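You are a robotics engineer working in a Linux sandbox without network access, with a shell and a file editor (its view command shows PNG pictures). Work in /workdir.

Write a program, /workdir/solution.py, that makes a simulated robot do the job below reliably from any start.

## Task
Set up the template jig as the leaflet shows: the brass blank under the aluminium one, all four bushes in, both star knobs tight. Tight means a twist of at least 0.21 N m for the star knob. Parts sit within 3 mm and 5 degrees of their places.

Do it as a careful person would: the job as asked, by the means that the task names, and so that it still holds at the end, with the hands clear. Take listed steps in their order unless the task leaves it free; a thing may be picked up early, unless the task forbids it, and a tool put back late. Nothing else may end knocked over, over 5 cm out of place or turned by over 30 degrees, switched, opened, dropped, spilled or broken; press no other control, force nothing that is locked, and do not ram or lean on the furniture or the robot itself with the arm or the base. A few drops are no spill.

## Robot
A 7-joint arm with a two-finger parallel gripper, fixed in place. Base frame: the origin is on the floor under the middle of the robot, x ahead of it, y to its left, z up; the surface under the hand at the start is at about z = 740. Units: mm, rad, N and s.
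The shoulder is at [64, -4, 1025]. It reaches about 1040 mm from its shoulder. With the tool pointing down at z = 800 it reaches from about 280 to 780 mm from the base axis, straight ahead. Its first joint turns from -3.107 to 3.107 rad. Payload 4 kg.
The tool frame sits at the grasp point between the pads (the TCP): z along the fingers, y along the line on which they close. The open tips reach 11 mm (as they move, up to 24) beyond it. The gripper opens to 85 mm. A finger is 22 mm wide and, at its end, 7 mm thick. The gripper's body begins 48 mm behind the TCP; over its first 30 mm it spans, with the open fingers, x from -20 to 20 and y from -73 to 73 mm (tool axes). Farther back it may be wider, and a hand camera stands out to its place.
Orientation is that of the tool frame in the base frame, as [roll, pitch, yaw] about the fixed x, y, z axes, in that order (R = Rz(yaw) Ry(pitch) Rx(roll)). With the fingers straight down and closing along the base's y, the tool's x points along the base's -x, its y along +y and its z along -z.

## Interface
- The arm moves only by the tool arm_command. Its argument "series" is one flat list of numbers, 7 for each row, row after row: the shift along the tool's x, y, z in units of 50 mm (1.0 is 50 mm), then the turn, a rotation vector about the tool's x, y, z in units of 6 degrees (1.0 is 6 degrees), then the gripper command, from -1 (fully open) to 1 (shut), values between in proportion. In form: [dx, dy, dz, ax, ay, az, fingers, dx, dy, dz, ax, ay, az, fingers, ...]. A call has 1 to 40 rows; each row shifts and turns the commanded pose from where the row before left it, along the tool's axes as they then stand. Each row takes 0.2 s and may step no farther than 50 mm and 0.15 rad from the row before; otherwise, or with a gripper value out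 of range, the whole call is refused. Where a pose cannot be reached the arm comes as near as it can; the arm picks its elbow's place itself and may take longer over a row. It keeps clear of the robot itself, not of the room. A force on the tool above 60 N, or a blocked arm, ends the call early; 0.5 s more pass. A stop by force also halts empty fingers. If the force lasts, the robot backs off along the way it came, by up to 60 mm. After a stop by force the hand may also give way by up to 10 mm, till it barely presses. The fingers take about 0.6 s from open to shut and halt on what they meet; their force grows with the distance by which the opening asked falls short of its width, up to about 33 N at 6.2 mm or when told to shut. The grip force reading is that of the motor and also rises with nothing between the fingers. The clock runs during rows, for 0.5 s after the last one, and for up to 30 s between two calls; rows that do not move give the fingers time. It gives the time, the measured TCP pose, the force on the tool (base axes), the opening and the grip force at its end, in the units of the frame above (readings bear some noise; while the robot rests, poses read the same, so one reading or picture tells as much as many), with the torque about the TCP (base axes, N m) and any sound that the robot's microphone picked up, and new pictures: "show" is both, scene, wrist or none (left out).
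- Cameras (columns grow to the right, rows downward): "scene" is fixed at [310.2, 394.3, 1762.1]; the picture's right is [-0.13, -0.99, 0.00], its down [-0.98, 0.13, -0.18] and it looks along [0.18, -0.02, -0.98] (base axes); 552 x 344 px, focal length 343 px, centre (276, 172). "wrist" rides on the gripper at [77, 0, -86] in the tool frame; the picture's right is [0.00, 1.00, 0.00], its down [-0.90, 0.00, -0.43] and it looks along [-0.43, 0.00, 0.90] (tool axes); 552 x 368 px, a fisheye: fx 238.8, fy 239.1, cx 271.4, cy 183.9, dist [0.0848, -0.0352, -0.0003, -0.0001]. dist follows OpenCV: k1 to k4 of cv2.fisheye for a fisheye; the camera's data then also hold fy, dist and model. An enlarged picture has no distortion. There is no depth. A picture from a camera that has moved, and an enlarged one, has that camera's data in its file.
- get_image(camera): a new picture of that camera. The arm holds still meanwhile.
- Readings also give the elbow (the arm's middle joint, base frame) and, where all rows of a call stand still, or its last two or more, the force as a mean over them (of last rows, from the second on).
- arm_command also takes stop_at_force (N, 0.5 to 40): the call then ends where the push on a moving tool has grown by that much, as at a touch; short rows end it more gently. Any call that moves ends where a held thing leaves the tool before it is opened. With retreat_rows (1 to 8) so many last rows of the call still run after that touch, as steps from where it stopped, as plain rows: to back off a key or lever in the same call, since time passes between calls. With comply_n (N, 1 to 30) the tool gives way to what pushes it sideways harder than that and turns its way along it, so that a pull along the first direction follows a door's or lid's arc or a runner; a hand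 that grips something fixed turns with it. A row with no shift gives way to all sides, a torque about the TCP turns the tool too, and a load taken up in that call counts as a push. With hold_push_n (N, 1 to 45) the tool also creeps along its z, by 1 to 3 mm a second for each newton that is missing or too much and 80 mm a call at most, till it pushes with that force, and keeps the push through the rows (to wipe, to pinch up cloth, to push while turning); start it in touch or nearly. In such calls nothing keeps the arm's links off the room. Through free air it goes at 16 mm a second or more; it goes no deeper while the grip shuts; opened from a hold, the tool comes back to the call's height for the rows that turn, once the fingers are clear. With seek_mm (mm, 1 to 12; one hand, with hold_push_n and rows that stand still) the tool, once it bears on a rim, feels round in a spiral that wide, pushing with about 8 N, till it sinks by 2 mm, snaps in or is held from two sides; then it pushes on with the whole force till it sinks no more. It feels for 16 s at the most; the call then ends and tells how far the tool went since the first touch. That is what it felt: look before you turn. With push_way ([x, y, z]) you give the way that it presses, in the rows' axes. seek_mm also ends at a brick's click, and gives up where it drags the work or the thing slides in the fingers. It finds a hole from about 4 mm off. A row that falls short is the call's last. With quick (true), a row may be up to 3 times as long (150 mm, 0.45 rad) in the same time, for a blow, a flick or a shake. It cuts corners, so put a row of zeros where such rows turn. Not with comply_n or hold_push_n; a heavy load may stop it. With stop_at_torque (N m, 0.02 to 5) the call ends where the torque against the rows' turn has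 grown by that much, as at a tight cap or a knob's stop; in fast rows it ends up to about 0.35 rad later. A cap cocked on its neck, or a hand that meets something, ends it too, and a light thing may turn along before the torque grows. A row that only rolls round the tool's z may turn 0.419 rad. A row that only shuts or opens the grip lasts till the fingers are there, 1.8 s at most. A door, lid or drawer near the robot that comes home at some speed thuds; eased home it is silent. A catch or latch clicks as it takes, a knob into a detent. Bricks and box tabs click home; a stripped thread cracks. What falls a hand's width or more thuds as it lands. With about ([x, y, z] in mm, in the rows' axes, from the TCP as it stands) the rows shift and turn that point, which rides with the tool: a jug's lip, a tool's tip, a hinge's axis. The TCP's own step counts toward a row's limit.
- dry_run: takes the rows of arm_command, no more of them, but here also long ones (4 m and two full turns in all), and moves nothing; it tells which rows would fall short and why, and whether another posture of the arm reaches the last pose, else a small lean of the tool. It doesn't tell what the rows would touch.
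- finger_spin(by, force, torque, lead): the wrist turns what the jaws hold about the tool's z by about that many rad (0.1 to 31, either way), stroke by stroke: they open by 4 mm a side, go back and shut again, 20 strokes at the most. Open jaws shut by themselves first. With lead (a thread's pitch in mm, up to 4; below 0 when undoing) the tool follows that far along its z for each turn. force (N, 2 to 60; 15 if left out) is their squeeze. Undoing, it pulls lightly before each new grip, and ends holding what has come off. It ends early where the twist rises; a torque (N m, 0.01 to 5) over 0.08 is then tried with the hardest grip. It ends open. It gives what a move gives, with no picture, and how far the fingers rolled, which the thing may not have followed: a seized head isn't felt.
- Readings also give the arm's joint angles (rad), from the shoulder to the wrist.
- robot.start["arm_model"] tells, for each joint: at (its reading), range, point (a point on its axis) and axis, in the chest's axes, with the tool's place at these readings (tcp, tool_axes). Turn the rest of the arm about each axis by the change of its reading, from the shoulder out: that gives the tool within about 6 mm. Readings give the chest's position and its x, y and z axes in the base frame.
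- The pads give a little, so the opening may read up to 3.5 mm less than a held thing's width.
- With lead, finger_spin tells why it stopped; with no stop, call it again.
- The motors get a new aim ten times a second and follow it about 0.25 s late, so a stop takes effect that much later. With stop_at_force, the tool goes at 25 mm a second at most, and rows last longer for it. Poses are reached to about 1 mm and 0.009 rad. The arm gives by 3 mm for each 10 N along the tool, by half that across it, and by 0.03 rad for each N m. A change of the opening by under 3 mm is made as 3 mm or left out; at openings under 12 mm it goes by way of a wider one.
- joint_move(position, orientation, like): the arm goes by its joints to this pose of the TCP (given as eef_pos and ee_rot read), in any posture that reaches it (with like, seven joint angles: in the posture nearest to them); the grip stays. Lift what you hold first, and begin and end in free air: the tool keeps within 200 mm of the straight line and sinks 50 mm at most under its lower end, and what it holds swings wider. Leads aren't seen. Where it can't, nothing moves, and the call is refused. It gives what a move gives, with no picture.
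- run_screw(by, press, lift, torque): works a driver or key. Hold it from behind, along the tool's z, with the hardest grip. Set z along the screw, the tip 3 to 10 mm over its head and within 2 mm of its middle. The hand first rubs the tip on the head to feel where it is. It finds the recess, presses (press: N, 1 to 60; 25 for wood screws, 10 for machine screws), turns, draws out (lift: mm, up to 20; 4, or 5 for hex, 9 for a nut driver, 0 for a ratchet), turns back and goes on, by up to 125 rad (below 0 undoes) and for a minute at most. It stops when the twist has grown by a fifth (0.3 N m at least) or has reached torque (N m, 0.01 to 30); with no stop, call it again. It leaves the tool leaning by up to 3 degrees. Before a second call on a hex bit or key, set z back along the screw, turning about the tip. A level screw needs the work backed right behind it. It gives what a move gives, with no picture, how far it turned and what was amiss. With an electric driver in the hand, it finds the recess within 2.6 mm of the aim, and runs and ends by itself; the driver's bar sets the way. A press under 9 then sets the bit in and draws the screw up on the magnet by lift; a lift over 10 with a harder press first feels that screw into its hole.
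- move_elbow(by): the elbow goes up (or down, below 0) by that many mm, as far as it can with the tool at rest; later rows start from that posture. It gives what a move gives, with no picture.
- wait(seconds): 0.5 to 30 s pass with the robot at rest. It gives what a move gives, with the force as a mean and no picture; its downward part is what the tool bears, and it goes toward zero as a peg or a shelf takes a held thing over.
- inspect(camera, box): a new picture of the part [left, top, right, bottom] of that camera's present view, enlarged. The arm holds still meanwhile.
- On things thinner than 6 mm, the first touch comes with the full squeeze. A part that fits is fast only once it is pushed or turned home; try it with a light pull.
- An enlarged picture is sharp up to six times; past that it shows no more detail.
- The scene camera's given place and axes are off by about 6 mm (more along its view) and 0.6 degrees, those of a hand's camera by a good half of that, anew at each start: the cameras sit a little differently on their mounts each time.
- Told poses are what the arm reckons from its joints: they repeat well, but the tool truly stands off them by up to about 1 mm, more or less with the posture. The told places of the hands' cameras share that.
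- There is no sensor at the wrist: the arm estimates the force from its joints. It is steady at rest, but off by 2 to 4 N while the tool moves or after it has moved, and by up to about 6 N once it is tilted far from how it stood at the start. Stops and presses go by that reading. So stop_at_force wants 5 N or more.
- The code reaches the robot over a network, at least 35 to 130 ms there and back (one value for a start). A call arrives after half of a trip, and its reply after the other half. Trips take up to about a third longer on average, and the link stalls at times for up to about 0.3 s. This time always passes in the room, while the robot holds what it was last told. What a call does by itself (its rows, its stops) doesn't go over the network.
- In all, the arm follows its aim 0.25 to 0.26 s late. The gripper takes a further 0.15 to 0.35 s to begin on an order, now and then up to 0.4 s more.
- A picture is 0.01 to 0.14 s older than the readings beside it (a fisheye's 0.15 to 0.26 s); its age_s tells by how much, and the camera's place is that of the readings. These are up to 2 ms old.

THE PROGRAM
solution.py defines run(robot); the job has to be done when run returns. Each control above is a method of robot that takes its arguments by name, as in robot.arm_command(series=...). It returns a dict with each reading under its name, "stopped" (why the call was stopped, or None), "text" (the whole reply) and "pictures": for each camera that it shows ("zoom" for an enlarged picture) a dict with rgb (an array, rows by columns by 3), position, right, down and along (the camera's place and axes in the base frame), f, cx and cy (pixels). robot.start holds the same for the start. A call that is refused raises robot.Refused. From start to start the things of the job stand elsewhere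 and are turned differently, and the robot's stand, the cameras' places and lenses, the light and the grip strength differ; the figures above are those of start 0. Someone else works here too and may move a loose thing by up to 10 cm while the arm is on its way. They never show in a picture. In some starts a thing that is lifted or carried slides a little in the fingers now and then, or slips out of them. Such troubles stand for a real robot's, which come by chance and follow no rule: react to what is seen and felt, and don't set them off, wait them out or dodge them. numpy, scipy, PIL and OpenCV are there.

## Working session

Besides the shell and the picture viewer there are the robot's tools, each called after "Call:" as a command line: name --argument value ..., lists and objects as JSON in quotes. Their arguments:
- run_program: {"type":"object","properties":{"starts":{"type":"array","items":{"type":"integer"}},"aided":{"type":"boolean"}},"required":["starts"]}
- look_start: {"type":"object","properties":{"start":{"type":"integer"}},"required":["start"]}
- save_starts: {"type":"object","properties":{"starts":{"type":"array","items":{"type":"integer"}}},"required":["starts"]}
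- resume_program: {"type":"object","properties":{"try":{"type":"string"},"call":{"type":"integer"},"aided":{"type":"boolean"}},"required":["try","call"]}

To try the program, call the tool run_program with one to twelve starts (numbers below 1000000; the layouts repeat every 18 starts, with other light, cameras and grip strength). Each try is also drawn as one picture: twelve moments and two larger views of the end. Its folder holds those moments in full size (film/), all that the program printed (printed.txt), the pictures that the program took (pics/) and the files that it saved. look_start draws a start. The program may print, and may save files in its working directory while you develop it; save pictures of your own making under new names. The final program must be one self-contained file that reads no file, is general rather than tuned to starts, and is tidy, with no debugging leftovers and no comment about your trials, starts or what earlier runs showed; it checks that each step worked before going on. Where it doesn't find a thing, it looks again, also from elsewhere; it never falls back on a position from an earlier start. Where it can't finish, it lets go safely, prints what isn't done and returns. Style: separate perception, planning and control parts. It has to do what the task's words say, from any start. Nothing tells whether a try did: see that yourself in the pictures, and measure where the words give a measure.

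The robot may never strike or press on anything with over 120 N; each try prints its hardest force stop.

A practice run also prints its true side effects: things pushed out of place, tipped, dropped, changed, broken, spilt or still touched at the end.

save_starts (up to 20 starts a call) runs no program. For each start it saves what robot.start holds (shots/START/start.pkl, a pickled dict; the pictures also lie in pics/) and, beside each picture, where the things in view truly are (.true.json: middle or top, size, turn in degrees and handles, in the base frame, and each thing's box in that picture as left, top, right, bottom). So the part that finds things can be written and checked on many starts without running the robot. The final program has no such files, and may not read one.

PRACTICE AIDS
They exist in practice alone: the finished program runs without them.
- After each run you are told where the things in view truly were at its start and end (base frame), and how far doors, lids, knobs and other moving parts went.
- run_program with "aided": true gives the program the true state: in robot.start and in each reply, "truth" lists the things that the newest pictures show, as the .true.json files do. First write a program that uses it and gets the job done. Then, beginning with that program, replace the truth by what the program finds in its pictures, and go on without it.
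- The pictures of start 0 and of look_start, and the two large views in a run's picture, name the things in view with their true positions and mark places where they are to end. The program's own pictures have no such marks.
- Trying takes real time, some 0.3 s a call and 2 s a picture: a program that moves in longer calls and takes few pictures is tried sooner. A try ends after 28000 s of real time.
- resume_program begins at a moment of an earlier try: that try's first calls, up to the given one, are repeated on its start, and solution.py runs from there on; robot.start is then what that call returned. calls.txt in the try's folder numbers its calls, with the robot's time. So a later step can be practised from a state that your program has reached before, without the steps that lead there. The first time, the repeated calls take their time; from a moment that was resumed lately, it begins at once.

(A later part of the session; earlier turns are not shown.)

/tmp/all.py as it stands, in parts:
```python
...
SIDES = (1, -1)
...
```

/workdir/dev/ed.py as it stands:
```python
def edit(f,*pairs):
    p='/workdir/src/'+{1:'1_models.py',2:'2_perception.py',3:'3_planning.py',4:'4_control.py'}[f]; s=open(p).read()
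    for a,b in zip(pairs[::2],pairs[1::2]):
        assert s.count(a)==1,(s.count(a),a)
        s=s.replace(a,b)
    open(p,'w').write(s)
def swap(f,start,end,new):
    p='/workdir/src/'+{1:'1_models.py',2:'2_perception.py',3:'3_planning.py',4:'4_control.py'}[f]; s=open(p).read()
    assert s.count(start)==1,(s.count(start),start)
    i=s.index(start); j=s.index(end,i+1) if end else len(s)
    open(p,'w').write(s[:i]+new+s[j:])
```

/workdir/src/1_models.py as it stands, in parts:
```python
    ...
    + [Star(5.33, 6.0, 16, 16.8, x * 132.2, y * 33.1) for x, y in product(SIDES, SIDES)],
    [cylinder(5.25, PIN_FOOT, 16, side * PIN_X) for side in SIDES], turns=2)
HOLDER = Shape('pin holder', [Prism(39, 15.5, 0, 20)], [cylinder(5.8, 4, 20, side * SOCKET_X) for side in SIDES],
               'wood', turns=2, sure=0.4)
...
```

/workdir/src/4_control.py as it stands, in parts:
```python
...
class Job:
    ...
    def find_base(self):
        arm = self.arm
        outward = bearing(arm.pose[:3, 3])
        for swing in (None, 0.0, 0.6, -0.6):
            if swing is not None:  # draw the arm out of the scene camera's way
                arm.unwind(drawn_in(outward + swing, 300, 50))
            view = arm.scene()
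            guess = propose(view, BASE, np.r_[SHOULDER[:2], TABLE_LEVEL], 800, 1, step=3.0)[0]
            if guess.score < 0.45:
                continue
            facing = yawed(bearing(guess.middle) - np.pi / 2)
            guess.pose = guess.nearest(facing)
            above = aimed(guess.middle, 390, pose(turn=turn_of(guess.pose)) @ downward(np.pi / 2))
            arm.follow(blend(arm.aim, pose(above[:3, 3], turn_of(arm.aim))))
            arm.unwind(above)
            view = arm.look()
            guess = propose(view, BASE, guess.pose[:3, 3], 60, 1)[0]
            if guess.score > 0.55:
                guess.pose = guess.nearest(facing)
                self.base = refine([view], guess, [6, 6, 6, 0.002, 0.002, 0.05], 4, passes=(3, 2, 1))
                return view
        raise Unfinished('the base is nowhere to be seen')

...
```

```bash
cd /workdir; cat src/2_perception.py
```

```text
# ====================================================================================== perception

ON_LEVEL = np.array([6, 6, 0.3, 0.002, 0.002, 0.1])  # how far off a thing may be that stands on a known level
ANYHOW = np.array([6, 6, 5, 0.2, 0.2, 0.2])
VIEW_ERROR = np.array([1, 1, 1, 0.002, 0.002, 0.002])  # by how much two views of the same thing may disagree
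SHARP = 0.12  # the contrast from which a line is an edge, not grain
FINE = (1.2, 0.7, 0.4, 0.25)  # the distances, in mm, within which edges are matched, pass by pass


def camera_pose(picture):
    axes = np.stack([picture['right'], picture['down'], picture['along']], 1)
    return pose(picture['position'], turn_of(axes))


def lens(picture, points):
    """The pixels at which points of the camera's frame appear."""
    depth = np.maximum(points[..., 2:], 1.0)
    slope = points[..., :2] / depth
    if 'dist' in picture:
        spread = np.maximum(norm(slope, axis=-1, keepdims=True), 1e-9)
        angle = np.arctan(spread)
        slope = slope / spread * angle * np.polyval([*picture['dist'][::-1], 1], angle ** 2)
    return slope * [picture['f'], picture.get('fy', picture['f'])] + [picture['cx'], picture['cy']]


def sample(image, pixels):
    pixels = pixels.astype(np.float32)
    return cv2.remap(image, pixels[..., 0], pixels[..., 1], cv2.INTER_LINEAR)


def tint(rgb):
    """Redness and blueness on a log scale, where a colour cast is a mere offset."""
    red, green, blue = np.moveaxis(np.log(rgb + 8.0), -1, 0)
    return np.stack([red - green, blue - green], -1)


class EdgeMap:
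    """The edges of an image: their energy, and their direction as a doubled angle, which ignores polarity."""

    def __init__(self, rgb, valid):
        image = cv2.GaussianBlur(np.sqrt(rgb.astype(np.float32) + 10), (0, 0), 0.8)
        across, down = (cv2.Sobel(image, cv2.CV_32F, *order, scale=1 / 8) for order in ((1, 0), (0, 1)))
        self.tensor = np.stack([(across ** 2 - down ** 2).sum(2), (2 * across * down).sum(2),
                                (across ** 2 + down ** 2).sum(2)], -1)
        self.tensor *= valid[..., None]
        energy = self.tensor[..., 2]
        self.grain = 5 * float(np.median(energy[energy > 0])) + 1e-3 if energy.any() else 1.0
        around = (energy + cv2.GaussianBlur(energy, (0, 0), 2)) / 2 + self.grain
        self.field = self.tensor[..., :2] / around[..., None]


def doubled(normals):
    return np.stack([normals[:, 0] ** 2 - normals[:, 1] ** 2, 2 * normals[:, 0] * normals[:, 1]], 1)


class View:
    """A picture, with the pose of what carries the camera and the camera's mount on that."""

    def __init__(self, picture, carrier, mount, blockers=(), heeded=None):
        self.picture, self.carrier, self.mount, self.blockers = picture, carrier, mount, list(blockers)
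        self.rgb = picture['rgb']
        self.heeded = np.ones(self.rgb.shape[:2], np.uint8) if heeded is None else heeded

    @property
    def camera(self):
        return self.carrier @ self.mount

    @property
    def eye(self):
        return self.camera[:3, 3]

    @cached_property
    def edge_map(self):
        return EdgeMap(self.rgb, self.heeded)

    def project(self, points):
        return lens(self.picture, carry(inv(self.camera), points))

    def scale(self, point):
        """Pixels to the mm at a point."""
        return self.picture['f'] / max(carry(inv(self.camera), point)[2], 50)

    def shows(self, points, others=()):
        pixels = self.project(points)
        shown = np.all((pixels > 3) & (pixels < np.array(self.rgb.shape[1::-1]) - 4), axis=1)
        for thing in (*self.blockers, *others):
            shown[shown] = ~thing.hides(points[shown], self.eye)
        return shown

    def from_above(self, frame, half, step):
        """The picture laid on a frame's xy plane, with y along the rows; and where that is valid."""
        line = np.arange(-half, half + step / 2, step)
        grid = carry(frame, np.stack(np.broadcast_arrays(line[None, :], line[:, None], 0.0), -1).reshape(-1, 3))
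        grid = grid.reshape(len(line), len(line), 3)
        blur = 0.35 * step * self.scale(frame[:3, 3])
        pixels = self.project(grid)
        image = sample(cv2.GaussianBlur(self.rgb, (0, 0), blur) if blur > 0.6 else self.rgb, pixels)
        coarse = grid[::4, ::4]
        valid = self.shows(coarse.reshape(-1, 3)).reshape(coarse.shape[:2]).astype(np.uint8)
        valid = cv2.erode(np.kron(valid, np.ones((4, 4), np.uint8)), np.ones((11, 11), np.uint8))
        return image, valid[:len(line), :len(line)] * sample(self.heeded, pixels) > 0

    def beyond(self, things, frame, ignored):
        """An enlarged view without what known things account for, and without some cells of a bench map.

        Of broad things only the edges are left out, since a part may lie on top of them.
        """
        corners = np.float32(list(product((-40, 40), repeat=2))) + carry(inv(frame), self.eye)[:2]
        to_picture = cv2.findHomography(corners + BenchMap.HALF,
                                        self.project(carry(frame, np.c_[corners, np.zeros(4)])))[0]
        heeded = 1 - cv2.warpPerspective(ignored.astype(np.uint8), to_picture, self.rgb.shape[1::-1])
        for thing in (*things, *self.blockers):
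            width = int(self.scale(thing.middle) * (10 if thing.shape is BATTENS else 3)) + 2
            for block in (*thing.shape.prisms, *thing.shape.holes):
                rims = carry(thing.pose, [block.rim(z, 2)[0] for z in (block.low, block.high)])
                if carry(inv(self.camera), rims)[..., 2].min() > 25:
                    rims = np.rint(self.project(rims)).astype(np.int32)
                    hull = cv2.convexHull(np.vstack(rims))
                    cv2.polylines(heeded, [*rims, hull], True, 0, width)
                    if block.half[:2].min() < 12 or thing in self.blockers:
                        cv2.fillConvexPoly(heeded, hull, 0)
        return View(self.picture, self.carrier, self.mount, self.blockers, heeded)

    def on_level(self, pixel, level):
        """The point at a height that a pixel of an enlarged picture shows."""
        slope = (np.asarray(pixel) - [self.picture['cx'], self.picture['cy']]) / self.picture['f']
        ray = self.camera[:3, :3] @ [*slope, 1]
        return self.eye + ray * (level - self.eye[2]) / ray[2]

    def tint_of(self, thing):
        bulk = thing.shape.prisms[0]
        outline = self.project(carry(thing.pose, np.vstack([bulk.rim(z)[0] for z in (bulk.low, bulk.high)])))
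        inside = np.zeros(self.rgb.shape[:2], np.uint8)
        cv2.fillConvexPoly(inside, cv2.convexHull(np.clip(outline, -5000, 5000).astype(np.int32)), 1)
        return np.median(tint(self.rgb[inside > 0]), axis=0) if inside.any() else np.full(2, np.nan)

    @cached_property
    def table_tint(self):
        """The table is the bluest of the large areas in view."""
        tints = tint(cv2.blur(self.rgb, (5, 5))[::4, ::4]).reshape(-1, 2)
        blueness = tints[:, 1] - tints[:, 0]
        return np.median(tints[np.abs(blueness - np.percentile(blueness, 85)) < 0.05], axis=0)


class Trace:
    """The edges of a thing that a view should show."""

    def __init__(self, view, thing, others=()):
        points, tangents = thing.shape.edges(carry(inv(thing.pose), view.eye))
        shown = view.shows(carry(thing.pose, points), others)
        self.view, self.points, self.tangents = view, points[shown], tangents[shown]
        self.share = shown.mean()
        self.scale = view.scale(thing.middle)
        self.worth = max(thing.shape.radius, thing.shape.height) / 2  # so many independent points; neighbours err alike

    def pixels(self, seen_at):
        """The edge points' pixels, with the thing at a pose in the camera's frame."""
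        return lens(self.view.picture, carry(seen_at, self.points))

    def normals(self, seen_at):
        way = lens(self.view.picture, carry(seen_at, self.points + 0.01 * self.tangents)) - self.pixels(seen_at)
        return way[:, ::-1] * [-1, 1] / np.maximum(norm(way, axis=1, keepdims=True), 1e-9)

    def best_shift(self, seen_at, reach):
        """The shift in the picture, of so many mm at the most, that lays the edges best on the picture's."""
        step = max(1.0, reach * self.scale / 20)
        line = np.arange(-20, 21) * step
        shifts = np.stack(np.meshgrid(line, line), -1).reshape(-1, 2)
        shifts = shifts[norm(shifts, axis=1) <= reach * self.scale]
        field = cv2.GaussianBlur(self.view.edge_map.field, (0, 0), max(0.7 * step, 0.3 * self.scale))
        found = sample(field, self.pixels(seen_at)[:, None] + shifts)
        return shifts[np.argmax(np.einsum('psk,pk->s', found, doubled(self.normals(seen_at))))]

    def match(self, seen_at, within):
        """For each edge point: how far along its normal the picture's edge lies, and how surely."""
        width = max(within * self.scale, 0.9)
        offsets = np.arange(-np.ceil(5 * width), np.ceil(5 * width) + 1) / 2
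        normals, edges = self.normals(seen_at), self.view.edge_map
        line = self.pixels(seen_at)[:, None] + offsets[:, None] * normals[:, None]
        sideways = normals[:, None, ::-1] * [-1, 1] * min(0.3 * self.scale, 2)
        tensor = sum(sample(edges.tensor, line + side * sideways) for side in (-1, 0, 1)) / 3
        lined_up = np.einsum('pok,pk->po', tensor[..., :2], doubled(normals))
        strength = cv2.GaussianBlur(np.sqrt(np.maximum(2 * lined_up - tensor[..., 2], 0)), (5, 1), 1.0)
        before, here, after = strength[:, :-2], strength[:, 1:-1], strength[:, 2:]
        places = offsets[1:-1] + 0.25 * (before - after) / np.minimum(before - 2 * here + after, -1e-9)
        peaks = (here >= before) & (here > after)
        merit = peaks * here / (here + np.sqrt(edges.grain)) * np.exp(-0.5 * (places / width) ** 2)
        best = (np.arange(len(merit)), merit.argmax(1))
        return np.where(peaks, places, 0)[best], merit[best]


def align(traces, seen_at, spread, reach=0.0, passes=FINE):
    """Finds the numbers that lay the traces on their pictures, and the score there.

    seen_at(numbers, trace) gives the traced thing's pose in the camera's frame. The numbers are
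    expected within about `spread` of nought, and the edges within `reach` of where they are drawn.
    """
    traces = [trace for trace in traces if len(trace.points) >= 12]
    numbers = np.zeros(len(spread))
    if not traces:
        return numbers, 0.0

    def improve(findings):
        stiffness, pull = np.eye(len(spread)), -numbers / spread
        for trace, (offsets, weights) in zip(traces, findings):
            pixels, normals = trace.pixels(seen_at(numbers, trace)), trace.normals(seen_at(numbers, trace))
            slopes = np.stack([((trace.pixels(seen_at(numbers + nudge, trace)) - pixels) * normals).sum(1)
                               for nudge in np.diag(spread) / 100], 1) * 100
            weights = weights * trace.worth / max(len(offsets), 60) / max(0.12 * trace.scale, 0.4) ** 2
            stiffness += slopes.T @ (slopes * weights[:, None])
            pull += slopes.T @ (offsets * weights)
        return numbers + spread * np.linalg.solve(stiffness, pull)

    if reach:
        drawn = [seen_at(numbers, trace) for trace in traces]
        numbers = improve([(trace.normals(at) @ trace.best_shift(at, reach), np.ones(len(trace.points)))
                           for trace, at in zip(traces, drawn)])
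    for within in np.repeat(passes, 2):
        numbers = improve([trace.match(seen_at(numbers, trace), within) for trace in traces])
    merits = [trace.match(seen_at(numbers, trace), 0.35)[1].mean() * min(1, 2.5 * trace.share) for trace in traces]
    return numbers, float(np.mean(merits))


def refine(views, thing, spread=ON_LEVEL, reach=0.0, others=(), axes=np.eye(4), passes=FINE):
    """The thing where the views show it. The spread is along and about the given axes, through its middle."""
    pivot = pose(thing.middle, turn_of(axes))
    numbers, score = align([Trace(view, thing, others) for view in views],
                           lambda by, trace: inv(trace.view.camera) @ nudged(thing.pose, by, pivot),
                           np.asarray(spread, float), reach, passes)
    return Thing(thing.shape, nudged(thing.pose, numbers, pivot), score)


def stencil(cells, normals, half):
    """An image of edge points, given in cells from its middle, for matching with an EdgeMap's field."""
    cells = np.clip(np.rint(cells).astype(int) + half, 0, 2 * half)
    image = np.zeros((2 * half + 1, 2 * half + 1, 2), np.float32)
    np.add.at(image, (cells[:, 1], cells[:, 0]), doubled(normals) / len(cells))
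    return image


def propose(view, shape, spot, radius, count, step=None):
    """The likeliest places of a shape that stands upright at the spot's height, within a square round the spot."""
    step = step or (1.0 if shape.radius < 40 else 2.0)
    level, half, reach = shape.prisms[0].high, int(shape.radius / step) + 2, int(np.ceil(radius / step))
    points, tangents = shape.edges(UP * 1e5)
    top = np.abs(points[:, 2] - level) < 2
    count_of_turns = 1 if shape.turns == ROUND else int(2 * np.pi / shape.turns * shape.radius / (2.5 * step)) + 1
    turns = [yawed(2 * np.pi / shape.turns * i / count_of_turns) for i in range(count_of_turns)]
    field = EdgeMap(*view.from_above(pose(spot + UP * level), (reach + half) * step, step)).field
    scores = np.array([cv2.matchTemplate(field, stencil(carry(turn, points[top])[:, :2] / step,
                                                        carry(turn @ yawed(np.pi / 2), tangents[top]), half),
                                         cv2.TM_CCORR) for turn in turns])
    best, found = scores.max(0), []
    for _ in range(count):
        _, score, _, (column, row) = cv2.minMaxLoc(best)
        place = pose(spot + step * np.array([column - reach, row - reach, 0]))
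        found.append(Thing(shape, place @ turns[scores[:, row, column].argmax()], score))
        cv2.circle(best, (column, row), int(shape.prisms[0].half[:2].min() / step), -1.0, -1)
    return found


@lru_cache(maxsize=None)
def attitudes(shape):
    """Poses about the shape's middle that cover every way in which it may come to rest."""
    headings = np.arange(0, np.pi if shape.turns == 2 else 2 * np.pi, min(5 / shape.span, 0.3))
    if shape.turns > 2:
        pitches, rolls = [0], range(0, 91 if shape.flips else 181, 15)
    else:
        pitches, rolls = range(-20, 21, 10), [*range(-45, 46, 15), *[-70, 70, 90] * bool(shape.tilts)]
    spins = (0, 20, 40) if shape is KNOB else [0]
    return [yawed(heading) @ pitched(pitch) @ rolled(roll) @ yawed(spin) @ pose(-UP * shape.height / 2)
            for heading, (pitch, roll, spin) in product(headings, np.radians(list(product(pitches, rolls, spins))))
            if shape.turns < ROUND or roll % np.pi or not heading]


def glimpse(views, shape, spot, reach):
    """For each attitude of a shape, the place near a spot at which the views show it best; the likeliest first."""
    step = max(shape.span / 30, 1.0)
    line = np.arange(-reach, reach + 1, step)
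    places = spot + np.stack(np.meshgrid(line, line, line), -1).reshape(-1, 3)
    half, leeway = int(1.2 * shape.span / step), int(1.8 * reach / step)
    crops = []
    for view in views:
        cell, middle, size = step * view.scale(spot), view.project(spot), 2 * (half + leeway) + 1
        pixels = middle + cell * (np.moveaxis(np.mgrid[:size, :size][::-1], 0, -1) - half - leeway)
        coarse = sample(cv2.GaussianBlur(view.rgb, (0, 0), 0.35 * cell), pixels)
        field = cv2.GaussianBlur(EdgeMap(coarse, sample(view.heeded, pixels)).field, (0, 0), 0.7)
        shifts = np.clip(np.rint((view.project(places) - middle) / cell).astype(int) + leeway, 0, 2 * leeway)
        crops.append((view, cell, middle, field, shifts @ [1, 2 * leeway + 1]))
    found = []
    for attitude in attitudes(shape):
        thing, scores = Thing(shape, pose(spot) @ attitude), 0
        for view, cell, middle, field, shifts in crops:
            points, tangents = shape.edges(carry(inv(thing.pose), view.eye))
            start, ahead = (view.project(carry(thing.pose, at)) for at in (points, points + 0.01 * tangents))
            normals = (ahead - start)[:, ::-1] * [-1, 1] / (norm(ahead - start, axis=1, keepdims=True) + 1e-9)
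            fit = cv2.matchTemplate(field, stencil((start - middle) / cell, normals, half), cv2.TM_CCORR)
            scores = scores + fit.ravel()[shifts] / len(views)
        found.append(Thing(shape, pose(places[scores.argmax()]) @ attitude, scores.max()))
    return sorted(found, key=lambda thing: -thing.score)


def novelties(view, shape, spot, count):
    """The points, at the spot's height, round which a view shows the most edges within a shape's size."""
    scale, image = view.scale(spot), np.sqrt(view.rgb.astype(np.float32) + 10)
    sharp = norm(cv2.GaussianBlur(image, (0, 0), 1) - cv2.GaussianBlur(image, (0, 0), 2), axis=2)  # shadows are soft
    strength = np.clip(sharp / SHARP - 1, 0, 1) * view.heeded
    size = int((shape.span + 5) * scale)
    dome = np.maximum(1 - (np.hypot(*np.mgrid[-size:size + 1, -size:size + 1]) / size) ** 4, 0)
    length = cv2.filter2D(strength, -1, dome, borderType=cv2.BORDER_CONSTANT) / (3 * scale)  # of edge, in mm
    found = []
    while len(found) < count and length.max() > 0.6 * shape.span:
        pixel = cv2.minMaxLoc(length)[3]
        found.append(view.on_level(pixel, spot[2]))
        cv2.circle(length, pixel, int(1.5 * size), 0.0, -1)
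    return found


def has_colour(view, thing):
    """Whether a thing's colour, measured against the table's, suits its shape."""
    red, blue = view.tint_of(thing) - view.table_tint
    return {None: True,
            'wood': red > 0.2 and blue < -0.22 and red > -0.62 * blue,
            'brass': blue < -0.35 and red < -0.62 * blue,
            'red': red > 0.55 and red > -1.8 * blue,
            'grey': red < 0.35 and -0.35 < blue < 0.2,
            'blue': blue > 0.12}[thing.shape.colour]


def borne_out(views, thing, others):
    """A thing's score in views that may disagree a little."""
    return np.mean([refine([view], thing, VIEW_ERROR, 0, others).score for view in views])


def identify(views, fresh_views, shape, spot, hints, others):
    """The poses in which close views may show a shape near a spot.

    A pose has to explain edges of the fresh views, which leave out what is known, unless it grew out of a hint.
    """
    def fitted(guess, reach=0):
        return refine(views, guess, ANYHOW, reach, others, passes=(3, 2, *FINE))

    found = sorted(map(fitted, glimpse(fresh_views, shape, spot, 18 + shape.span / 4)[:240]),
                   key=lambda thing: -thing.score)
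    found = [thing for thing in found if refine(fresh_views, thing, passes=()).score > 0.1][:12]
    hinted = [fitted(Thing(shape, hint), reach) for hint in hints for reach in (0, 8)]
    found += [thing for thing in hinted if not any(reaches_into(thing, other) for other in others)]
    verdict = all if shape.colour == 'grey' else any  # glare makes anything look grey
    return [thing for thing in found if verdict(has_colour(view, thing) for view in views)]


def detect(view, shape, spot, radius):
    """The things of a shape that a view shows standing upright at the spot's height, round the spot."""
    found = [refine([view], guess, ON_LEVEL, 3) for guess in propose(view, shape, spot, radius, 4)
             if guess.score > 0.2 and has_colour(view, guess)]
    return [thing for thing in found if thing.seen]


def in_fingers(view, expected):
    """A held part, given in the tool's frame, where it shows. It may have slid down, or been knocked askew."""
    thing = Thing(expected.shape, view.carrier @ expected.pose)
    across = view.carrier[:3, 1]
    jaws = pose(thing.middle, UP * np.arctan2(-across[0], across[1]))

    def fit(slide, pitch, spread, reach, doubt):
        start = Thing(thing.shape, nudged(thing.pose, [0, 0, -slide, 0, np.radians(pitch), 0], jaws))
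        found = refine([view], start, spread, reach, axes=jaws)
        return found.score - doubt, found

    findings = [fit(0, 0, [0.6, 0.6, 0.5, 0.003, 0.005, 0.003], 2, 0)]
    findings += [fit(slide, 0, [0.4, 0.6, 2, 0.003, 0.005, 0.003], 2, 0.03) for slide in np.arange(2, 22, 2.5)]
    if max(merit for merit, _ in findings) < 0.6:
        findings += [fit(slide, pitch, [5, 0.6, 5, 0.01, 0.1, 0.01], 10, 0.08)
                     for slide in (0, 6) for pitch in (0, 6, -6, 14, -14, 25, -25)]
    _, best = max(findings, key=lambda finding: finding[0])
    return Thing(expected.shape, inv(view.carrier) @ best.pose, best.score)


def fits(part, goal):
    """Whether a part stands at a goal, with some margin to what the job allows."""
    error = inv(goal) @ part.nearest(goal)
    shift = part.middle - carry(goal, UP * part.shape.height / 2)
    turn = turn_of(error)[:2 if part.shape.turns > 2 else 3]  # round parts and knobs may stand turned anyhow
    return norm(shift[:2]) < 2 and abs(shift[2]) < 2.2 and norm(turn) < np.radians(4.5)


def reaches_into(one, other, roughly=False):
    """Whether the middle of one thing's bulk lies within another's."""
    bulk = other.shape.prisms[0]
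    inside = carry(inv(other.pose) @ one.pose, one.shape.prisms[0].centre) - bulk.centre
    return bulk.distance(inside[:2]) < 3 * roughly and abs(inside[2]) < bulk.half[2] + roughly * one.shape.height / 5


def distinct(sightings, known=()):
    """The best sighting of each thing, leaving out what is known already.

    Glare bleaches brass, but nothing tints aluminium: a blank that looks yellow in any view is the brass one.
    """
    kept = []
    for thing in sorted(sightings, key=lambda thing: -thing.score - 0.2 * (thing.shape is BRASS_BLANK)):
        if not any(reaches_into(thing, other, True) or reaches_into(other, thing, True) for other in (*known, *kept)):
            kept.append(thing)
    return kept


def calibrate(views, base):
    """The wrist camera's true mount and the base's pose, from views of the base from many sides."""
    mount = views[0].mount
    loose = np.array([6, 6, 6, 0.008, 0.008, 0.02])
    seen = {view: inv(view.camera) @ refine([view], base, loose, 14, passes=(3, 2, *FINE)).pose for view in views}
    spread = np.array([8, 8, 8, 0.002, 0.002, 0.03, 4, 4, 4, 0.01, 0.01, 0.01])

    def placed(by):
        return base.pose @ pose(by[:3], by[3:6]), mount @ pose(by[6:9], by[9:])

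    def misfit(by):
        at, mounted = placed(by)
        errors = [inv(at) @ view.carrier @ mounted @ seen[view] for view in views]
        return np.concatenate([np.r_[error[:3, 3], 100 * turn_of(error)] for error in errors] + [by / spread / 3])

    start = least_squares(misfit, np.zeros(12), loss='soft_l1', f_scale=0.5, x_scale=spread).x

    def seen_at(by, trace):
        at, mounted = placed(start + by)
        return inv(trace.view.carrier @ mounted) @ at

    numbers, score = align([Trace(view, base) for view in views], seen_at, spread, passes=(1.0, 0.7, 0.5))
    at, mounted = placed(start + numbers)
    return mounted, Thing(BASE, pose(at[:3, 3], UP * heading_of(at)), score)


def disc(radius):
    return cv2.getStructuringElement(cv2.MORPH_ELLIPSE, (2 * radius + 1, 2 * radius + 1))


def grown(mask, cells):
    return cv2.distanceTransform((~mask).astype(np.uint8), cv2.DIST_L2, 5) <= cells


class BenchMap:
    """Where bare table has been seen, on a grid in the base's frame; y points away from the robot."""
    HALF, STEP = 640, 2

    def __init__(self, frame):
        self.frame = frame
        self.bare = np.zeros((2 * self.HALF // self.STEP + 1,) * 2, bool)

    def add(self, view):
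        image, valid = view.from_above(self.frame, self.HALF, self.STEP)
        off = tint(cv2.blur(image, (3, 3))) - view.table_tint
        self.bare |= valid & (np.abs(off[..., 1] - off[..., 0]) < 0.095)

    @property
    def table(self):
        """The one connected stretch of bare table."""
        solid = cv2.morphologyEx(self.bare.astype(np.uint8), cv2.MORPH_OPEN, disc(2))
        _, labels, stats, _ = cv2.connectedComponentsWithStats(solid)
        return labels == 1 + np.argmax(stats[1:, cv2.CC_STAT_AREA])

    @property
    def walls(self):
        """All that is too broad to be a part and may be tall: the walls, the leaflets, and what is unseen."""
        table = self.table
        low = ~grown(~grown(table, 55 / self.STEP), 55 / self.STEP) | table
        before_table = (np.cumsum(low, axis=0) == 0) & low.any(0)
        return grown(grown(~(low | before_table), 16 / self.STEP) & ~(table | before_table), 6 / self.STEP)
```

```bash
cd /workdir; cat dev/rp.py dev/st.py dev/mkres.py dev/trace.py dev/wrap.py dev/inject.py; cat /tmp/d.py
```

```text
"""offline replay helpers"""
import sys,pickle,time,json,glob
SRC=''.join(open(f).read() for f in sorted(glob.glob('/workdir/src/[1-4]_*.py')))
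open('/tmp/all.py','w').write(SRC); exec(compile(SRC,'/tmp/all.py','exec'))
np.set_printoptions(precision=2,suppress=True,linewidth=200)
class End(BaseException): pass
class Fake:
    class Refused(Exception): pass
    def __init__(s,d):
        s.log=pickle.load(open(f'/workdir/runs/{d}/log.pkl','rb')); s.start=s.log[0][2]; s.i=0
    def __getattr__(s,name):
        def call(**kw):
            s.i+=1
            if s.i>=len(s.log): raise End('log ended')
            n,k,out=s.log[s.i]
            if n!=name: raise End(f'diverged at {s.i}: {name} vs {n}')
            if 'refused' in out: raise s.Refused(out['refused'])
            return out
        return call
NAMES={'locating pin':PIN,'brown backing board':BOARD,'brass blank':BRASS_BLANK,'long aluminium blank':ALUMINIUM_BLANK,'red drill template':TEMPLATE,'large drill bush':LARGE_BUSH,'small drill bush':SMALL_BUSH,'blue heel spacer':SPACER,'strap clamp':CLAMP,'star knob':KNOB}
def truth(n):
    T={}
    for f in glob.glob(f'/workdir/shots/{n%18}/pics/*.true.json'):
        for t in json.load(open(f))['things']:
            if t['name'] in NAMES: T[(t['name'],*t['centre'])]=Thing(NAMES[t['name']],pose((*t['centre'][:2],t['foot_top_z'][0]),(0,0,np.radians(t['yaw']))))
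    return list(T.values())
def overlay(view,things,sc=1,others=()):
    im=cv2.resize(view.rgb[...,::-1],None,fx=sc,fy=sc)
    for t in things:
        tr=Trace(view,t,others)
        for u in tr.pixels(inv(view.camera)@t.pose): cv2.circle(im,tuple(np.clip(((u+.5)*sc-.5)*16,-1e6,1e6).astype(int)),10,(0,255,0),-1,cv2.LINE_AA,4)
    return im
def tile(ims,n,out='/workdir/dev/a.png',size=None):
    if size: ims=[cv2.resize(i,(size,size*i.shape[0]//i.shape[1]),interpolation=cv2.INTER_AREA) for i in ims]
    H=max(i.shape[0] for i in ims);W=max(i.shape[1] for i in ims)
    ims=[np.pad(i,((0,H-i.shape[0]),(0,W-i.shape[1]),(0,0))) for i in ims]
    while len(ims)%n: ims.append(np.zeros_like(ims[0]))
    cv2.imwrite(out,np.vstack([np.hstack(ims[i*n:i*n+n]) for i in range(len(ims)//n)]))
VIEWS=[]
_v=Arm.view
def _view(s,p): VIEWS.append(_v(s,p)); return VIEWS[-1]
Arm.view=_view
def mapimg(job):
    g=job.ground; T=job.terrain(); im=np.zeros(g.walls.shape+(3,),np.uint8)
    im[g.table]=(150,100,60); im[g.walls]=(60,60,160); im[T.heights>0]=(255,255,255); return im[::-1].copy()
def crop(v,t,things,sz=400,m=1.4,others=()):
    c=v.project(t.middle[None])[0]; h=v.scale(t.middle)*max(t.shape.radius,t.shape.height/2)*m; sc=sz/2/h
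    im=cv2.warpAffine(v.rgb[...,::-1],np.array([[sc,0,sz/2-c[0]*sc],[0,sc,sz/2-c[1]*sc]]),(sz,sz),flags=cv2.INTER_CUBIC)
    im=(255*(im/255.)**0.6).astype(np.uint8)
    for t,col in things:
        for u in Trace(v,t,others).pixels(inv(v.camera)@t.pose): cv2.circle(im,tuple(np.clip(((u-c)*sc+sz/2)*16,-1e6,1e6).astype(int)),14,col,-1,cv2.LINE_AA,4)
    return im
SHAPES={s.name:s for s in (PIN,HOLDER,LARGE_BUSH,SMALL_BUSH,SPACER,CLAMP,KNOB,BOARD,BRASS_BLANK,ALUMINIUM_BLANK,TEMPLATE,BASE)}
SHAPES.update({s.name:s for s in (BATTENS,THUMB_NUT)})
def state(run):
    S=pickle.load(open(f'/workdir/dev/state/{run}.pkl','rb')); F=Fake(run); job=Job(F); un=lambda t:Thing(SHAPES[t[0]],t[1],t[2])
    job.base=un(S['base']); job.loose=[un(t) for t in S['loose']]; job.fixtures=[un(t) for t in S['fixtures']]; job.seated={SEATS[i]:un(t) for i,t in S['seated'].items()}
    job.bench=BenchMap(job.base.pose); job.bench.bare=S['bare']; job.ground=Ground.__new__(Ground); job.ground.__dict__.update(S['ground']); g2=Ground(job.bench,[]); job.ground.backdrop=g2.backdrop; job.ground.table|=Ground(job.bench,[job.base,*job.fixtures]).table; job.arm.mount=S['mount']; job.log=F.log
    return job
def view_at(job,i):
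    k=i
    while 'eef_pos' not in job.log[k][2]: k-=1
    job.arm.reading=job.log[k][2]
    return job.arm.view(list(job.log[i][2]['pictures'].values())[0])
# replay a run with the source that made it, and pickle the job's state at the end (or at a call).  usage: run [call]
import sys,os
src=open('/workdir/dev/rp.py').read()
sol=f'/workdir/runs/{sys.argv[1]}/solution.py'
src=src.replace("open('/tmp/all.py','w')",f"SRC=open('{sol}').read().split('# ---------------------------------------------------------------- dev wrapper')[0]; open('/tmp/all.py','w')")
exec(src)
_S=open(sol).read()
if '# fault injection' in _S: _p=lambda *a:None; exec(_S[_S.index('# fault injection'):])
FAKE=Fake(sys.argv[1]); job=Job(FAKE)
if len(sys.argv)>2: FAKE.log=FAKE.log[:int(sys.argv[2])+1]
try: job.assemble()
except (End,Unfinished,Setback) as e: print(e,FAKE.i)
pk=lambda t:(t.shape.name,t.pose,t.score)
S=dict(base=pk(job.base),loose=[pk(t) for t in job.loose],fixtures=[pk(t) for t in job.fixtures],seated={SEATS.index(s):pk(t) for s,t in job.seated.items()},
  bare=job.bench.bare,ground=dict(job.ground.__dict__),mount=job.arm.mount,i=FAKE.i)
pickle.dump(S,open(f'/workdir/dev/state/{sys.argv[1]}.pkl','wb'))
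# builds a solution.py that goes on from a saved state (dev/state/RUN.pkl).  usage: RUN 'python run on job first' [extra files]
import sys,pickle,zlib,base64,subprocess
run=sys.argv[1]; S=pickle.load(open(f'/workdir/dev/state/{run}.pkl','rb')); S['lens']=pickle.load(open(f'/workdir/runs/{run}/log.pkl','rb'))[0][2]['pictures']['wrist']
S['lens']['rgb']=S['lens']['rgb']*0+int(S['lens']['rgb'].mean())
subprocess.run(['/workdir/dev/build.sh',' '.join(['dev/trace.py']+sys.argv[3:])])
open('/workdir/solution.py','a').write(f'''
import zlib,base64
_S=_pk.loads(zlib.decompress(base64.b64decode({base64.b64encode(zlib.compress(pickle.dumps(S),9))!r})))
_SH={{s.name:s for s in (PIN,HOLDER,LARGE_BUSH,SMALL_BUSH,SPACER,CLAMP,KNOB,*PLATES,BASE,BATTENS,THUMB_NUT)}}
def _ainit(s,robot):
    s.robot,s.reading=robot,robot.start; s.aim=s.pose; s.aim_fingers(s.opening); s.lens=_S['lens']; s.mount=_S['mount']
Arm.__init__=_ainit
def _asm(job):
    un=lambda t:Thing(_SH[t[0]],t[1],t[2])
    job.base=un(_S['base']); job.loose=[un(t) for t in _S['loose']]; job.fixtures=[un(t) for t in _S['fixtures']]; job.seated={{SEATS[i]:un(t) for i,t in _S['seated'].items()}}
    job.ground=Ground.__new__(Ground); job.ground.__dict__.update(_S['ground']); last=16
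    {sys.argv[2]}
    for seat in SEATS[:last]:
        if seat not in job.seated:
            job.fill(seat)
            if seat.shape is KNOB: job.tighten(seat)
Job.assemble=_asm
''')
_TR=open('trace.txt','w') if 'FAKE' not in globals() else sys.stdout
_print=print
def _p(*a): _print(f'#{_n()}',*a,file=_TR,flush=True)
def print(*a):
    _print(*a)
    if 'FAKE' not in globals(): _p(*a)
def _hook(cls, name, show):
    f = getattr(cls, name)
    def g(self, *a, **k):
        out = f(self, *a, **k)
        try: show(self, out, *a, **k)
        except Exception as e: _p('hook', name, repr(e))
        return out
    setattr(cls, name, g)
def _n(): return len(REC.log) - 1 if 'REC' in globals() else FAKE.i
def _d(v): return np.round(np.degrees(v), 1)
_hook(Job, 'calibrate', lambda s, o: _p('base', s.base.pose[:3, 3], _d(turn_of(s.base.pose))[2], round(s.base.score, 2)))
_hook(Job, 'survey', lambda s, o: _p('survey', ' '.join(f'{t.shape.name[:5]}:{t.score:.2f}' for t in s.loose + s.fixtures if t.score)))
_hook(Job, 'plan', lambda s, t, p, g: setattr(s,'_plan',f'{p.shape.name} at {p.middle} tilt {_d(p.tilt)} cost {t.cost:.1f} lean {_d(lean_of(t.pick))}/{_d(lean_of(t.goal @ t.grasp.tool))} play {t.grasp.play} short {t.short:.1f} {"" if t.final else "ASIDE"}'))
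_pick=Job.pick
def _pk2(s,p,t): _p('PICK',s._plan,'sight',s._sight); _pick(s,p,t)
Job.pick=_pk2
_LAST=(None,Thing(PIN,np.eye(4))); _ref=refine
def refine(*a,**k):
    global _LAST
    _LAST=(a[1],_ref(*a,**k)); return _LAST[1]
_hook(Job,'sight',lambda s,o,p,t: setattr(s,'_sight',f'{_LAST[1].score:.2f}'))
_hook(Job, 'look_back', lambda s, o, e: _p(f'  back {o.score:.2f} off {o.middle - e.middle} {_d(turn_of(o.pose @ inv(e.pose)))}'))
def _lu(s,o,g,h,guide): s.arm._g=o[0]; _p(f'  hand {_INF} guide {_LAST[1].score:.2f} {(o[1][:3, 3] - g[:3, 3])[:2]}')
_hook(Job, 'line_up', _lu)
_hook(Job, 'knob_at', lambda s, o, d: _p(f'  knob {o.score:.2f} off {o.pose[:3, 3] - d[:3, 3]}'))
_bo=borne_out; _BO=[]
def borne_out(v,t,o): _BO.append(_bo(v,t,o)); return _BO[-1]
def _ex(s,o,shape,spot,hints,ign):
    t=s.loose[-1]; _p(f'  examine {shape.name} {spot.round()} h{len(hints)} ->',f'{t.middle} {t.score:.2f} tilt {_d(t.tilt)}' if o else f'none {max(_BO,default=0):.2f}'); _BO.clear()
_hook(Job,'examine',_ex)
_hook(Job, 'overlook', lambda s, o, sp,d,r,w=None: d==270 and _p('  overlook',sp.round(),o is not None))
_hook(Job, 'miss', lambda s, o, p, n: _p('  miss',p.shape.name,p.middle.round(),f'{_LAST[1].score:.2f}'))
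_hook(Arm, 'slide', lambda s, o, sl, f: norm(sl[:2])>1 and _p('  wipe',sl,s.pose[:3,3],s.reading['force'],(o or '')[:20]))
_hook(Arm, 'lift', lambda s, o, h: o and _p('  lower lift',o[:40],s.reading['force']))
_inf = in_fingers
def in_fingers(view, e):
    global _INF
    o = _inf(view, e); _INF=f'{o.score:.2f} off {o.middle - e.middle} {_d(turn_of(o.pose @ inv(e.pose)))}'; return o
def _low(s, o, depth, force=7):
    if depth>0 and getattr(s,'_g',None) is not None: _p(f'  down {(s.pose - s._g)[:3, 3]} of {depth:.1f} F {s.reading["force"]} {(o or "")[11:18]}'); s._g2=s._g; s._g=None
    elif o: _p(f'  lower {depth:.1f} {o[:50]} F {s.reading["force"]}')
_hook(Arm, 'lower', _low)
_hook(Arm, 'seek', lambda s,o,r: _p(f'  seek {(s.pose - s._g2)[:3, 3]} {str(s.reading["stopped"])[18:40]} t {s.reading["t"]}'))
_hook(Arm, 'spin', lambda s,o: _p(f'  spin {s.pose[:3, 3]} {s.reading.get("fingers rolled")} {str(s.reading["stopped"])[:50]}'))
_TN={PIN:'locating pin',BOARD:'brown backing board',BRASS_BLANK:'brass blank',ALUMINIUM_BLANK:'long aluminium blank',TEMPLATE:'red drill template',LARGE_BUSH:'large drill bush',SMALL_BUSH:'small drill bush',SPACER:'blue heel spacer',CLAMP:'strap clamp',KNOB:'star knob'}
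def _truth(s,o,shape):
    log=(REC if 'REC' in globals() else FAKE).log[:_n()+1]; T={}
    for e in log[s._n0:]:
        for t in e[2].get('truth') or []:
            if t['name']==_TN[shape]: T[tuple(t['centre'])]=(t['centre'],t['tilt'],t['yaw'])
    _p('  searched; truth',list(T.values()))
_sr=Job.search
def _sr2(s,shape): s._n0=_n()+1; _sr(s,shape)
Job.search=_sr2
_hook(Job,'search',_truth)
_rp=Job.regain_posture
def _rp2(s): q=s.arm.reading['joint angles']; _rp(s); _p('  regain',np.array(q),'->',np.array(s.arm.reading['joint angles']))
Job.regain_posture=_rp2


# ---------------------------------------------------------------- dev wrapper (not in the final file)
import pickle as _pk, time as _time, traceback as _tb
np.set_printoptions(precision=2, suppress=True, linewidth=200)
_run = run
class _Rec:
    def __init__(s, robot):
        s.r = robot; s.start = robot.start; s.Refused = robot.Refused; s.log = [('start', {}, dict(robot.start))]
    def __getattr__(s, name):
        f = getattr(s.r, name)
        def call(**kw):
            try: out = f(**kw)
            except s.r.Refused as e:
                s.log.append((name, kw, {'refused': str(e)})); raise
            s.log.append((name, kw, dict(out))); return out
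        return call
def run(robot):
    global REC
    REC = rec = _Rec(robot); t0 = _time.time(); c0 = _time.process_time()
    try: _run(rec)
    except Exception: print(_tb.format_exc()[-900:])
    finally:
        _pk.dump(rec.log, open('log.pkl', 'wb'))
        print('calls', len(rec.log), 'real', round(_time.time() - t0), 'cpu', round(_time.process_time() - c0))
# fault injection for practice only: lets the held part go somewhere on its way
_RNG=None; _DONE=set(); _travel=Job.travel; _fill=Job.fill
def _fill2(s,seat): s._seat=seat; return _fill(s,seat)
Job.fill=_fill2
def _travel2(s,goal):
    global _RNG
    if _RNG is None: _RNG=np.random.default_rng(int(s.arm.lens['rgb'].sum())+SEED)
    if s.held and s._seat not in _DONE:
        _DONE.add(s._seat)
        if _RNG.random()<CHANCE.get(s.held.shape.name,0.5):
            arm=s.arm; pts=np.vstack([hand_points(round(arm.opening),0),carry(s.held.pose,s.held.shape.shell)])
            path=route(s.terrain(),arm.aim,goal,pts); k=int(np.clip(_RNG.uniform(-0.1,1.15),0,1)*len(path))
            arm.follow(path[:max(k-2,0)]); arm.aim_fingers(s.transfer.grasp.width+12); arm.follow(path[max(k-2,0):k+1],still=2)
            arm.follow([raised(arm.aim,10)]); arm.grip(0); _p('DROP',s.held.shape.name,k,len(path),arm.pose[:3,3]); s.check_hold()
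    _travel(s,goal)
Job.travel=_travel2
SEED=1; CHANCE={}
exec(open('/workdir/dev/rp.py').read())
def why(job,part,n=30):
    T=job.terrain(part); starts=part.pose@part.shape.symmetries; rows={}
    for g in grasps(part.shape):
        if g.play>3: continue
        picks=starts@g.tool; s=strain(picks); ok=np.isfinite(s)
        if not ok.any(): continue
        picks=picks[ok]; P=hand_points(g.width,g.play); rs=T.rises(picks,P)[0]; li=strain(raised(picks,60))
        for p,a,b,c in zip(picks,s[ok],rs,li):
            k=(g.width,round(np.degrees(lean_of(p))/6)*6,round(np.degrees(np.arctan2(p[1,2],p[0,2]))/15)*15 if lean_of(p)>.05 else 0,round(np.degrees(heading_of(p))/30)*30)
            if (b,) < rows.get(k,(1e9,))[:1]:
                loc=carry(T.inward@p,P); c_=np.clip(np.rint(loc[:,:2]).astype(int)+640,0,1280); j=np.argmax(T.layers[0][c_[:,1],c_[:,0]]-loc[:,2])
                rows[k]=(round(float(b),1),round(float(a),1),round(float(c),1),round(g.cost,1),P[j].round().tolist(),loc[j].round().tolist())
    print(part.shape.name,carry(inv(job.base.pose),part.middle)); [print('  ',k,v) for k,v in sorted(rows.items(),key=lambda r:r[1])[:n]]
def show(job,part,seat):
    t0=time.time(); t=plan_transfer(job.terrain(part),part,job.base.pose@seat.pose,[],True)
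    print(part.shape.name,t and f'cost {t.cost:.1f} w {t.grasp.width} play {t.grasp.play} lean {np.degrees(lean_of(t.pick)):.0f}/{np.degrees(lean_of(t.goal@t.grasp.tool)):.0f} final {t.final} short {t.short:.1f} -> tilt {np.degrees(Thing(part.shape,t.goal).tilt):.0f}',round(time.time()-t0,1))
    return t
```

```bash
cd /workdir; python3 - <<'E'
exec(open('dev/ed.py').read())
edit(4,"if guess.score < 0.45:\n                continue","if not guess.seen:\n                continue","if guess.score > 0.55:\n                guess.pose","if guess.seen:\n                guess.pose")
edit(1,"for side in SIDES], turns=2)\nHOLDER","for side in SIDES], turns=2, sure=0.4)\nHOLDER")
E
grep -n "" runs/038_start115/trace.txt | sed -n 1,90p | cut -c1-210
```

```text
1:#19 base [ 259.51 -502.16  740.66] -179.8 0.55
2:#22   regain [-1.35  0.8   0.61  1.64  2.12 -1.25 -0.73] -> [-1.17  0.36  0.04  1.68 -0.01  1.1   0.02]
3:#34 survey brass:0.87 alumi:0.89 strap:0.84 backi:0.81 strap:0.79 drill:0.75 star :0.75 small:0.75 small:0.73 large:0.69 star :0.69 heel :0.69 heel :0.66 large:0.66 locat:0.56 locat:0.56 thumb:0.72 pin h:0.56
4:#36 PICK locating pin at [ 477.45 -540.73  767.18] tilt 0.0 cost 0.0 lean 0.0/0.0 play 6.0 short 0.0  sight 0.82
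5:#42   hand 0.73 off [ 0.45 -0.34  0.58] [ 0.2 -0.1  0. ] guide 0.24 [0. 0.]
6:#44   down [ 0.5   0.25 10.14] of 17.0 F [0.8, 1.0, 1.1] row 5: 
7:#45   seek [ 0.6   0.75 -1.16]  t 120.7
8:#49   back 0.71 off [ 0.07  1.18 -0.12] [-0.   0.   6.9]
9:#52 PICK locating pin at [ 521.94 -540.59  767.23] tilt 0.0 cost 0.9 lean 0.0/0.0 play 6.0 short 0.0  sight 0.74
10:#59   hand 0.62 off [ 0.16 -0.47  0.08] [-0.2  0.2  0. ] guide 0.31 [0.09 0.94]
11:#61   down [-0.1  -0.09 -0.29] of 17.0 F [-0.2, 0.8, 3.4] 
12:#65   back 0.79 off [-0.09 -0.31 -0.13] [-0.   0.  -0.7]
13:#67 PICK backing board at [ 189.42 -657.34  755.3 ] tilt 0.0 cost 0.8 lean 0.0/0.0 play 6.0 short 4.3  sight 0.83
14:#73   hand 0.75 off [-1.04 -0.45 -0.27] [-0. -0.  0.] guide 0.14 [0. 0.]
15:#79   down [0.08 0.6  3.61] of 39.0 F [-1.9, 1.5, 2.7] row 11:
16:#83   back 0.79 off [-0.58  0.94 -0.35] [ 0.  -0.  -0.1]
17:#85 PICK brass blank at [   2.82 -479.12  753.81] tilt 0.1 cost 0.8 lean 0.1/0.0 play 6.0 short 4.3  sight 0.91
18:#91   hand 0.86 off [-0.34 -0.49  0.07] [-0.  -0.1 -0.2] guide 0.16 [0. 0.]
19:#95   down [-0.29  0.51  2.08] of 33.0 F [-0.3, 1.0, 0.6] row 10:
20:#99   back 0.87 off [ 0.14  0.83 -0.61] [0.  0.1 0.1]
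21:#101 PICK aluminium blank at [   4.08 -657.39  753.95] tilt 0.0 cost 0.8 lean 0.0/0.0 play 6.0 short 4.3  sight 0.92
22:#106 Trying again: the aluminium blank slipped out of the fingers.
23:#112   examine aluminium blank [ 260. -502.  767.] h1 -> none 0.21
24:#114   overlook [ 260. -503.  751.] True
25:#120   examine aluminium blank [ 246. -563.  751.] h0 -> [ 254.02 -554.03  755.03] 0.77 tilt 27.0
26:#120   searched; truth []
27:#123   wipe [  0.03 -55.     0.  ] [ 267.5 -566.8  789. ] [-1.6, 0.4, 1.1] 
28:#124   miss aluminium blank [ 254. -554.  755.] 0.50
29:#124 Trying again: the aluminium blank had to be pushed into the open.
30:#126   overlook [ 254. -609.  751.] True
31:#132   examine aluminium blank [ 255. -562.  751.] h0 -> [ 253.83 -561.67  751.54] 0.79 tilt 20.5
32:#132   searched; truth []
33:#135   wipe [ 72.17 -34.51   0.  ] [ 234.4 -574.9  780.5] [-1.6, -0.2, 1.6] 
34:#136   miss aluminium blank [ 254. -562.  752.] 0.69
35:#136 Trying again: the aluminium blank had to be pushed into the open.
36:#138   overlook [ 326. -596.  751.] True
37:#145   examine aluminium blank [ 281. -575.  742.] h1 -> [ 280.95 -575.31  741.  ] 0.90 tilt 0.7
38:#145   searched; truth []
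39:#148   wipe [-49.34 -24.3    0.  ] [ 324.2 -591.4  764.4] [0.7, 1.6, 4.4] 
40:#149   miss aluminium blank [ 281. -575.  741.] 0.66
41:#149 Trying again: the aluminium blank had to be pushed into the open.
42:#152   overlook [ 232. -599.  751.] True
43:#158   examine aluminium blank [ 236. -579.  742.] h1 -> none 0.00
44:#164   examine aluminium blank [ 110. -583.  751.] h0 -> none 0.30
45:#166   overlook [ 160. -523.  751.] True
46:#172   examine aluminium blank [ 153. -581.  751.] h0 -> none 0.31
47:#174   overlook [ 160. -703.  751.] True
48:#180   examine aluminium blank [  82. -792.  751.] h0 -> none 0.00
49:#182   overlook [ 360. -522.  751.] True
50:#188   examine aluminium blank [ 131. -520.  751.] h0 -> none 0.26
51:#190   overlook [ 360. -702.  751.] True
52:#197   examine aluminium blank [ 292. -584.  751.] h0 -> none 0.45
53:#203   examine aluminium blank [ 528. -759.  751.] h0 -> none 0.11
54:#205   overlook [ 159. -343.  751.] True
55:#212   examine aluminium blank [ 134. -203.  751.] h0 -> none 0.34
56:#219   examine aluminium blank [ 233. -469.  751.] h0 -> none 0.00
57:#221   overlook [ -40. -523.  751.] True
58:#227   examine aluminium blank [-145. -498.  751.] h0 -> none 0.50
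59:#233   examine aluminium blank [-140. -625.  751.] h0 -> none 0.30
60:#235   overlook [ 359. -342.  751.] True
61:#242   examine aluminium blank [ 332. -203.  751.] h0 -> none 0.00
62:#248   examine aluminium blank [ 318. -498.  751.] h0 -> none 0.00
63:#251   overlook [ -40. -703.  751.] True
64:#257   examine aluminium blank [-171. -647.  754.] h1 -> none 0.55
65:#259   overlook [ 560. -521.  751.] True
66:#265   examine aluminium blank [ 386. -526.  751.] h0 -> none 0.00
67:#271   examine aluminium blank [ 522. -556.  751.] h0 -> none 0.00
68:#273   overlook [ 560. -701.  751.] True
69:#275   overlook [ -41. -343.  751.] True
70:#282   examine aluminium blank [ -98. -467.  751.] h0 -> none 0.40
71:#288   examine aluminium blank [   1. -204.  751.] h0 -> none 0.00
72:#291   overlook [ 559. -341.  751.] True
73:#297   examine aluminium blank [ 506. -204.  751.] h0 -> none 0.00
74:#303   examine aluminium blank [ 395. -411.  751.] h0 -> none 0.00
75:#309   examine aluminium blank [ 363. -572.  751.] h0 -> none 0.32
76:#316   examine aluminium blank [ 301. -671.  751.] h0 -> none 0.30
77:#322   examine aluminium blank [  32. -576.  751.] h0 -> none 0.00
78:#329   examine aluminium blank [ 336. -657.  751.] h0 -> none 0.25
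79:#335   examine aluminium blank [ 362. -631.  751.] h0 -> none 0.23
80:#341   examine aluminium blank [ 430. -553.  751.] h0 -> none 0.00
81:#347   examine aluminium blank [ 191. -188.  751.] h0 -> none 0.00
82:#353   examine aluminium blank [  46. -189.  751.] h0 -> none 0.38
83:#360   examine aluminium blank [ -50. -659.  751.] h0 -> none 0.25
84:#366   examine aluminium blank [ -42. -462.  751.] h0 -> none 0.00
85:#373   examine aluminium blank [ 375. -174.  751.] h0 -> none 0.00
86:#379   examine aluminium blank [ 232. -206.  751.] h0 -> none 0.00
87:#386   examine aluminium blank [-219. -487.  751.] h0 -> none 0.58
88:#392   examine aluminium blank [ -43. -562.  751.] h0 -> none 0.00
89:#399   examine aluminium blank [ 527. -664.  751.] h0 -> none 0.00
90:#406   examine aluminium blank [ -53. -165.  751.] h0 -> none 0.00
```

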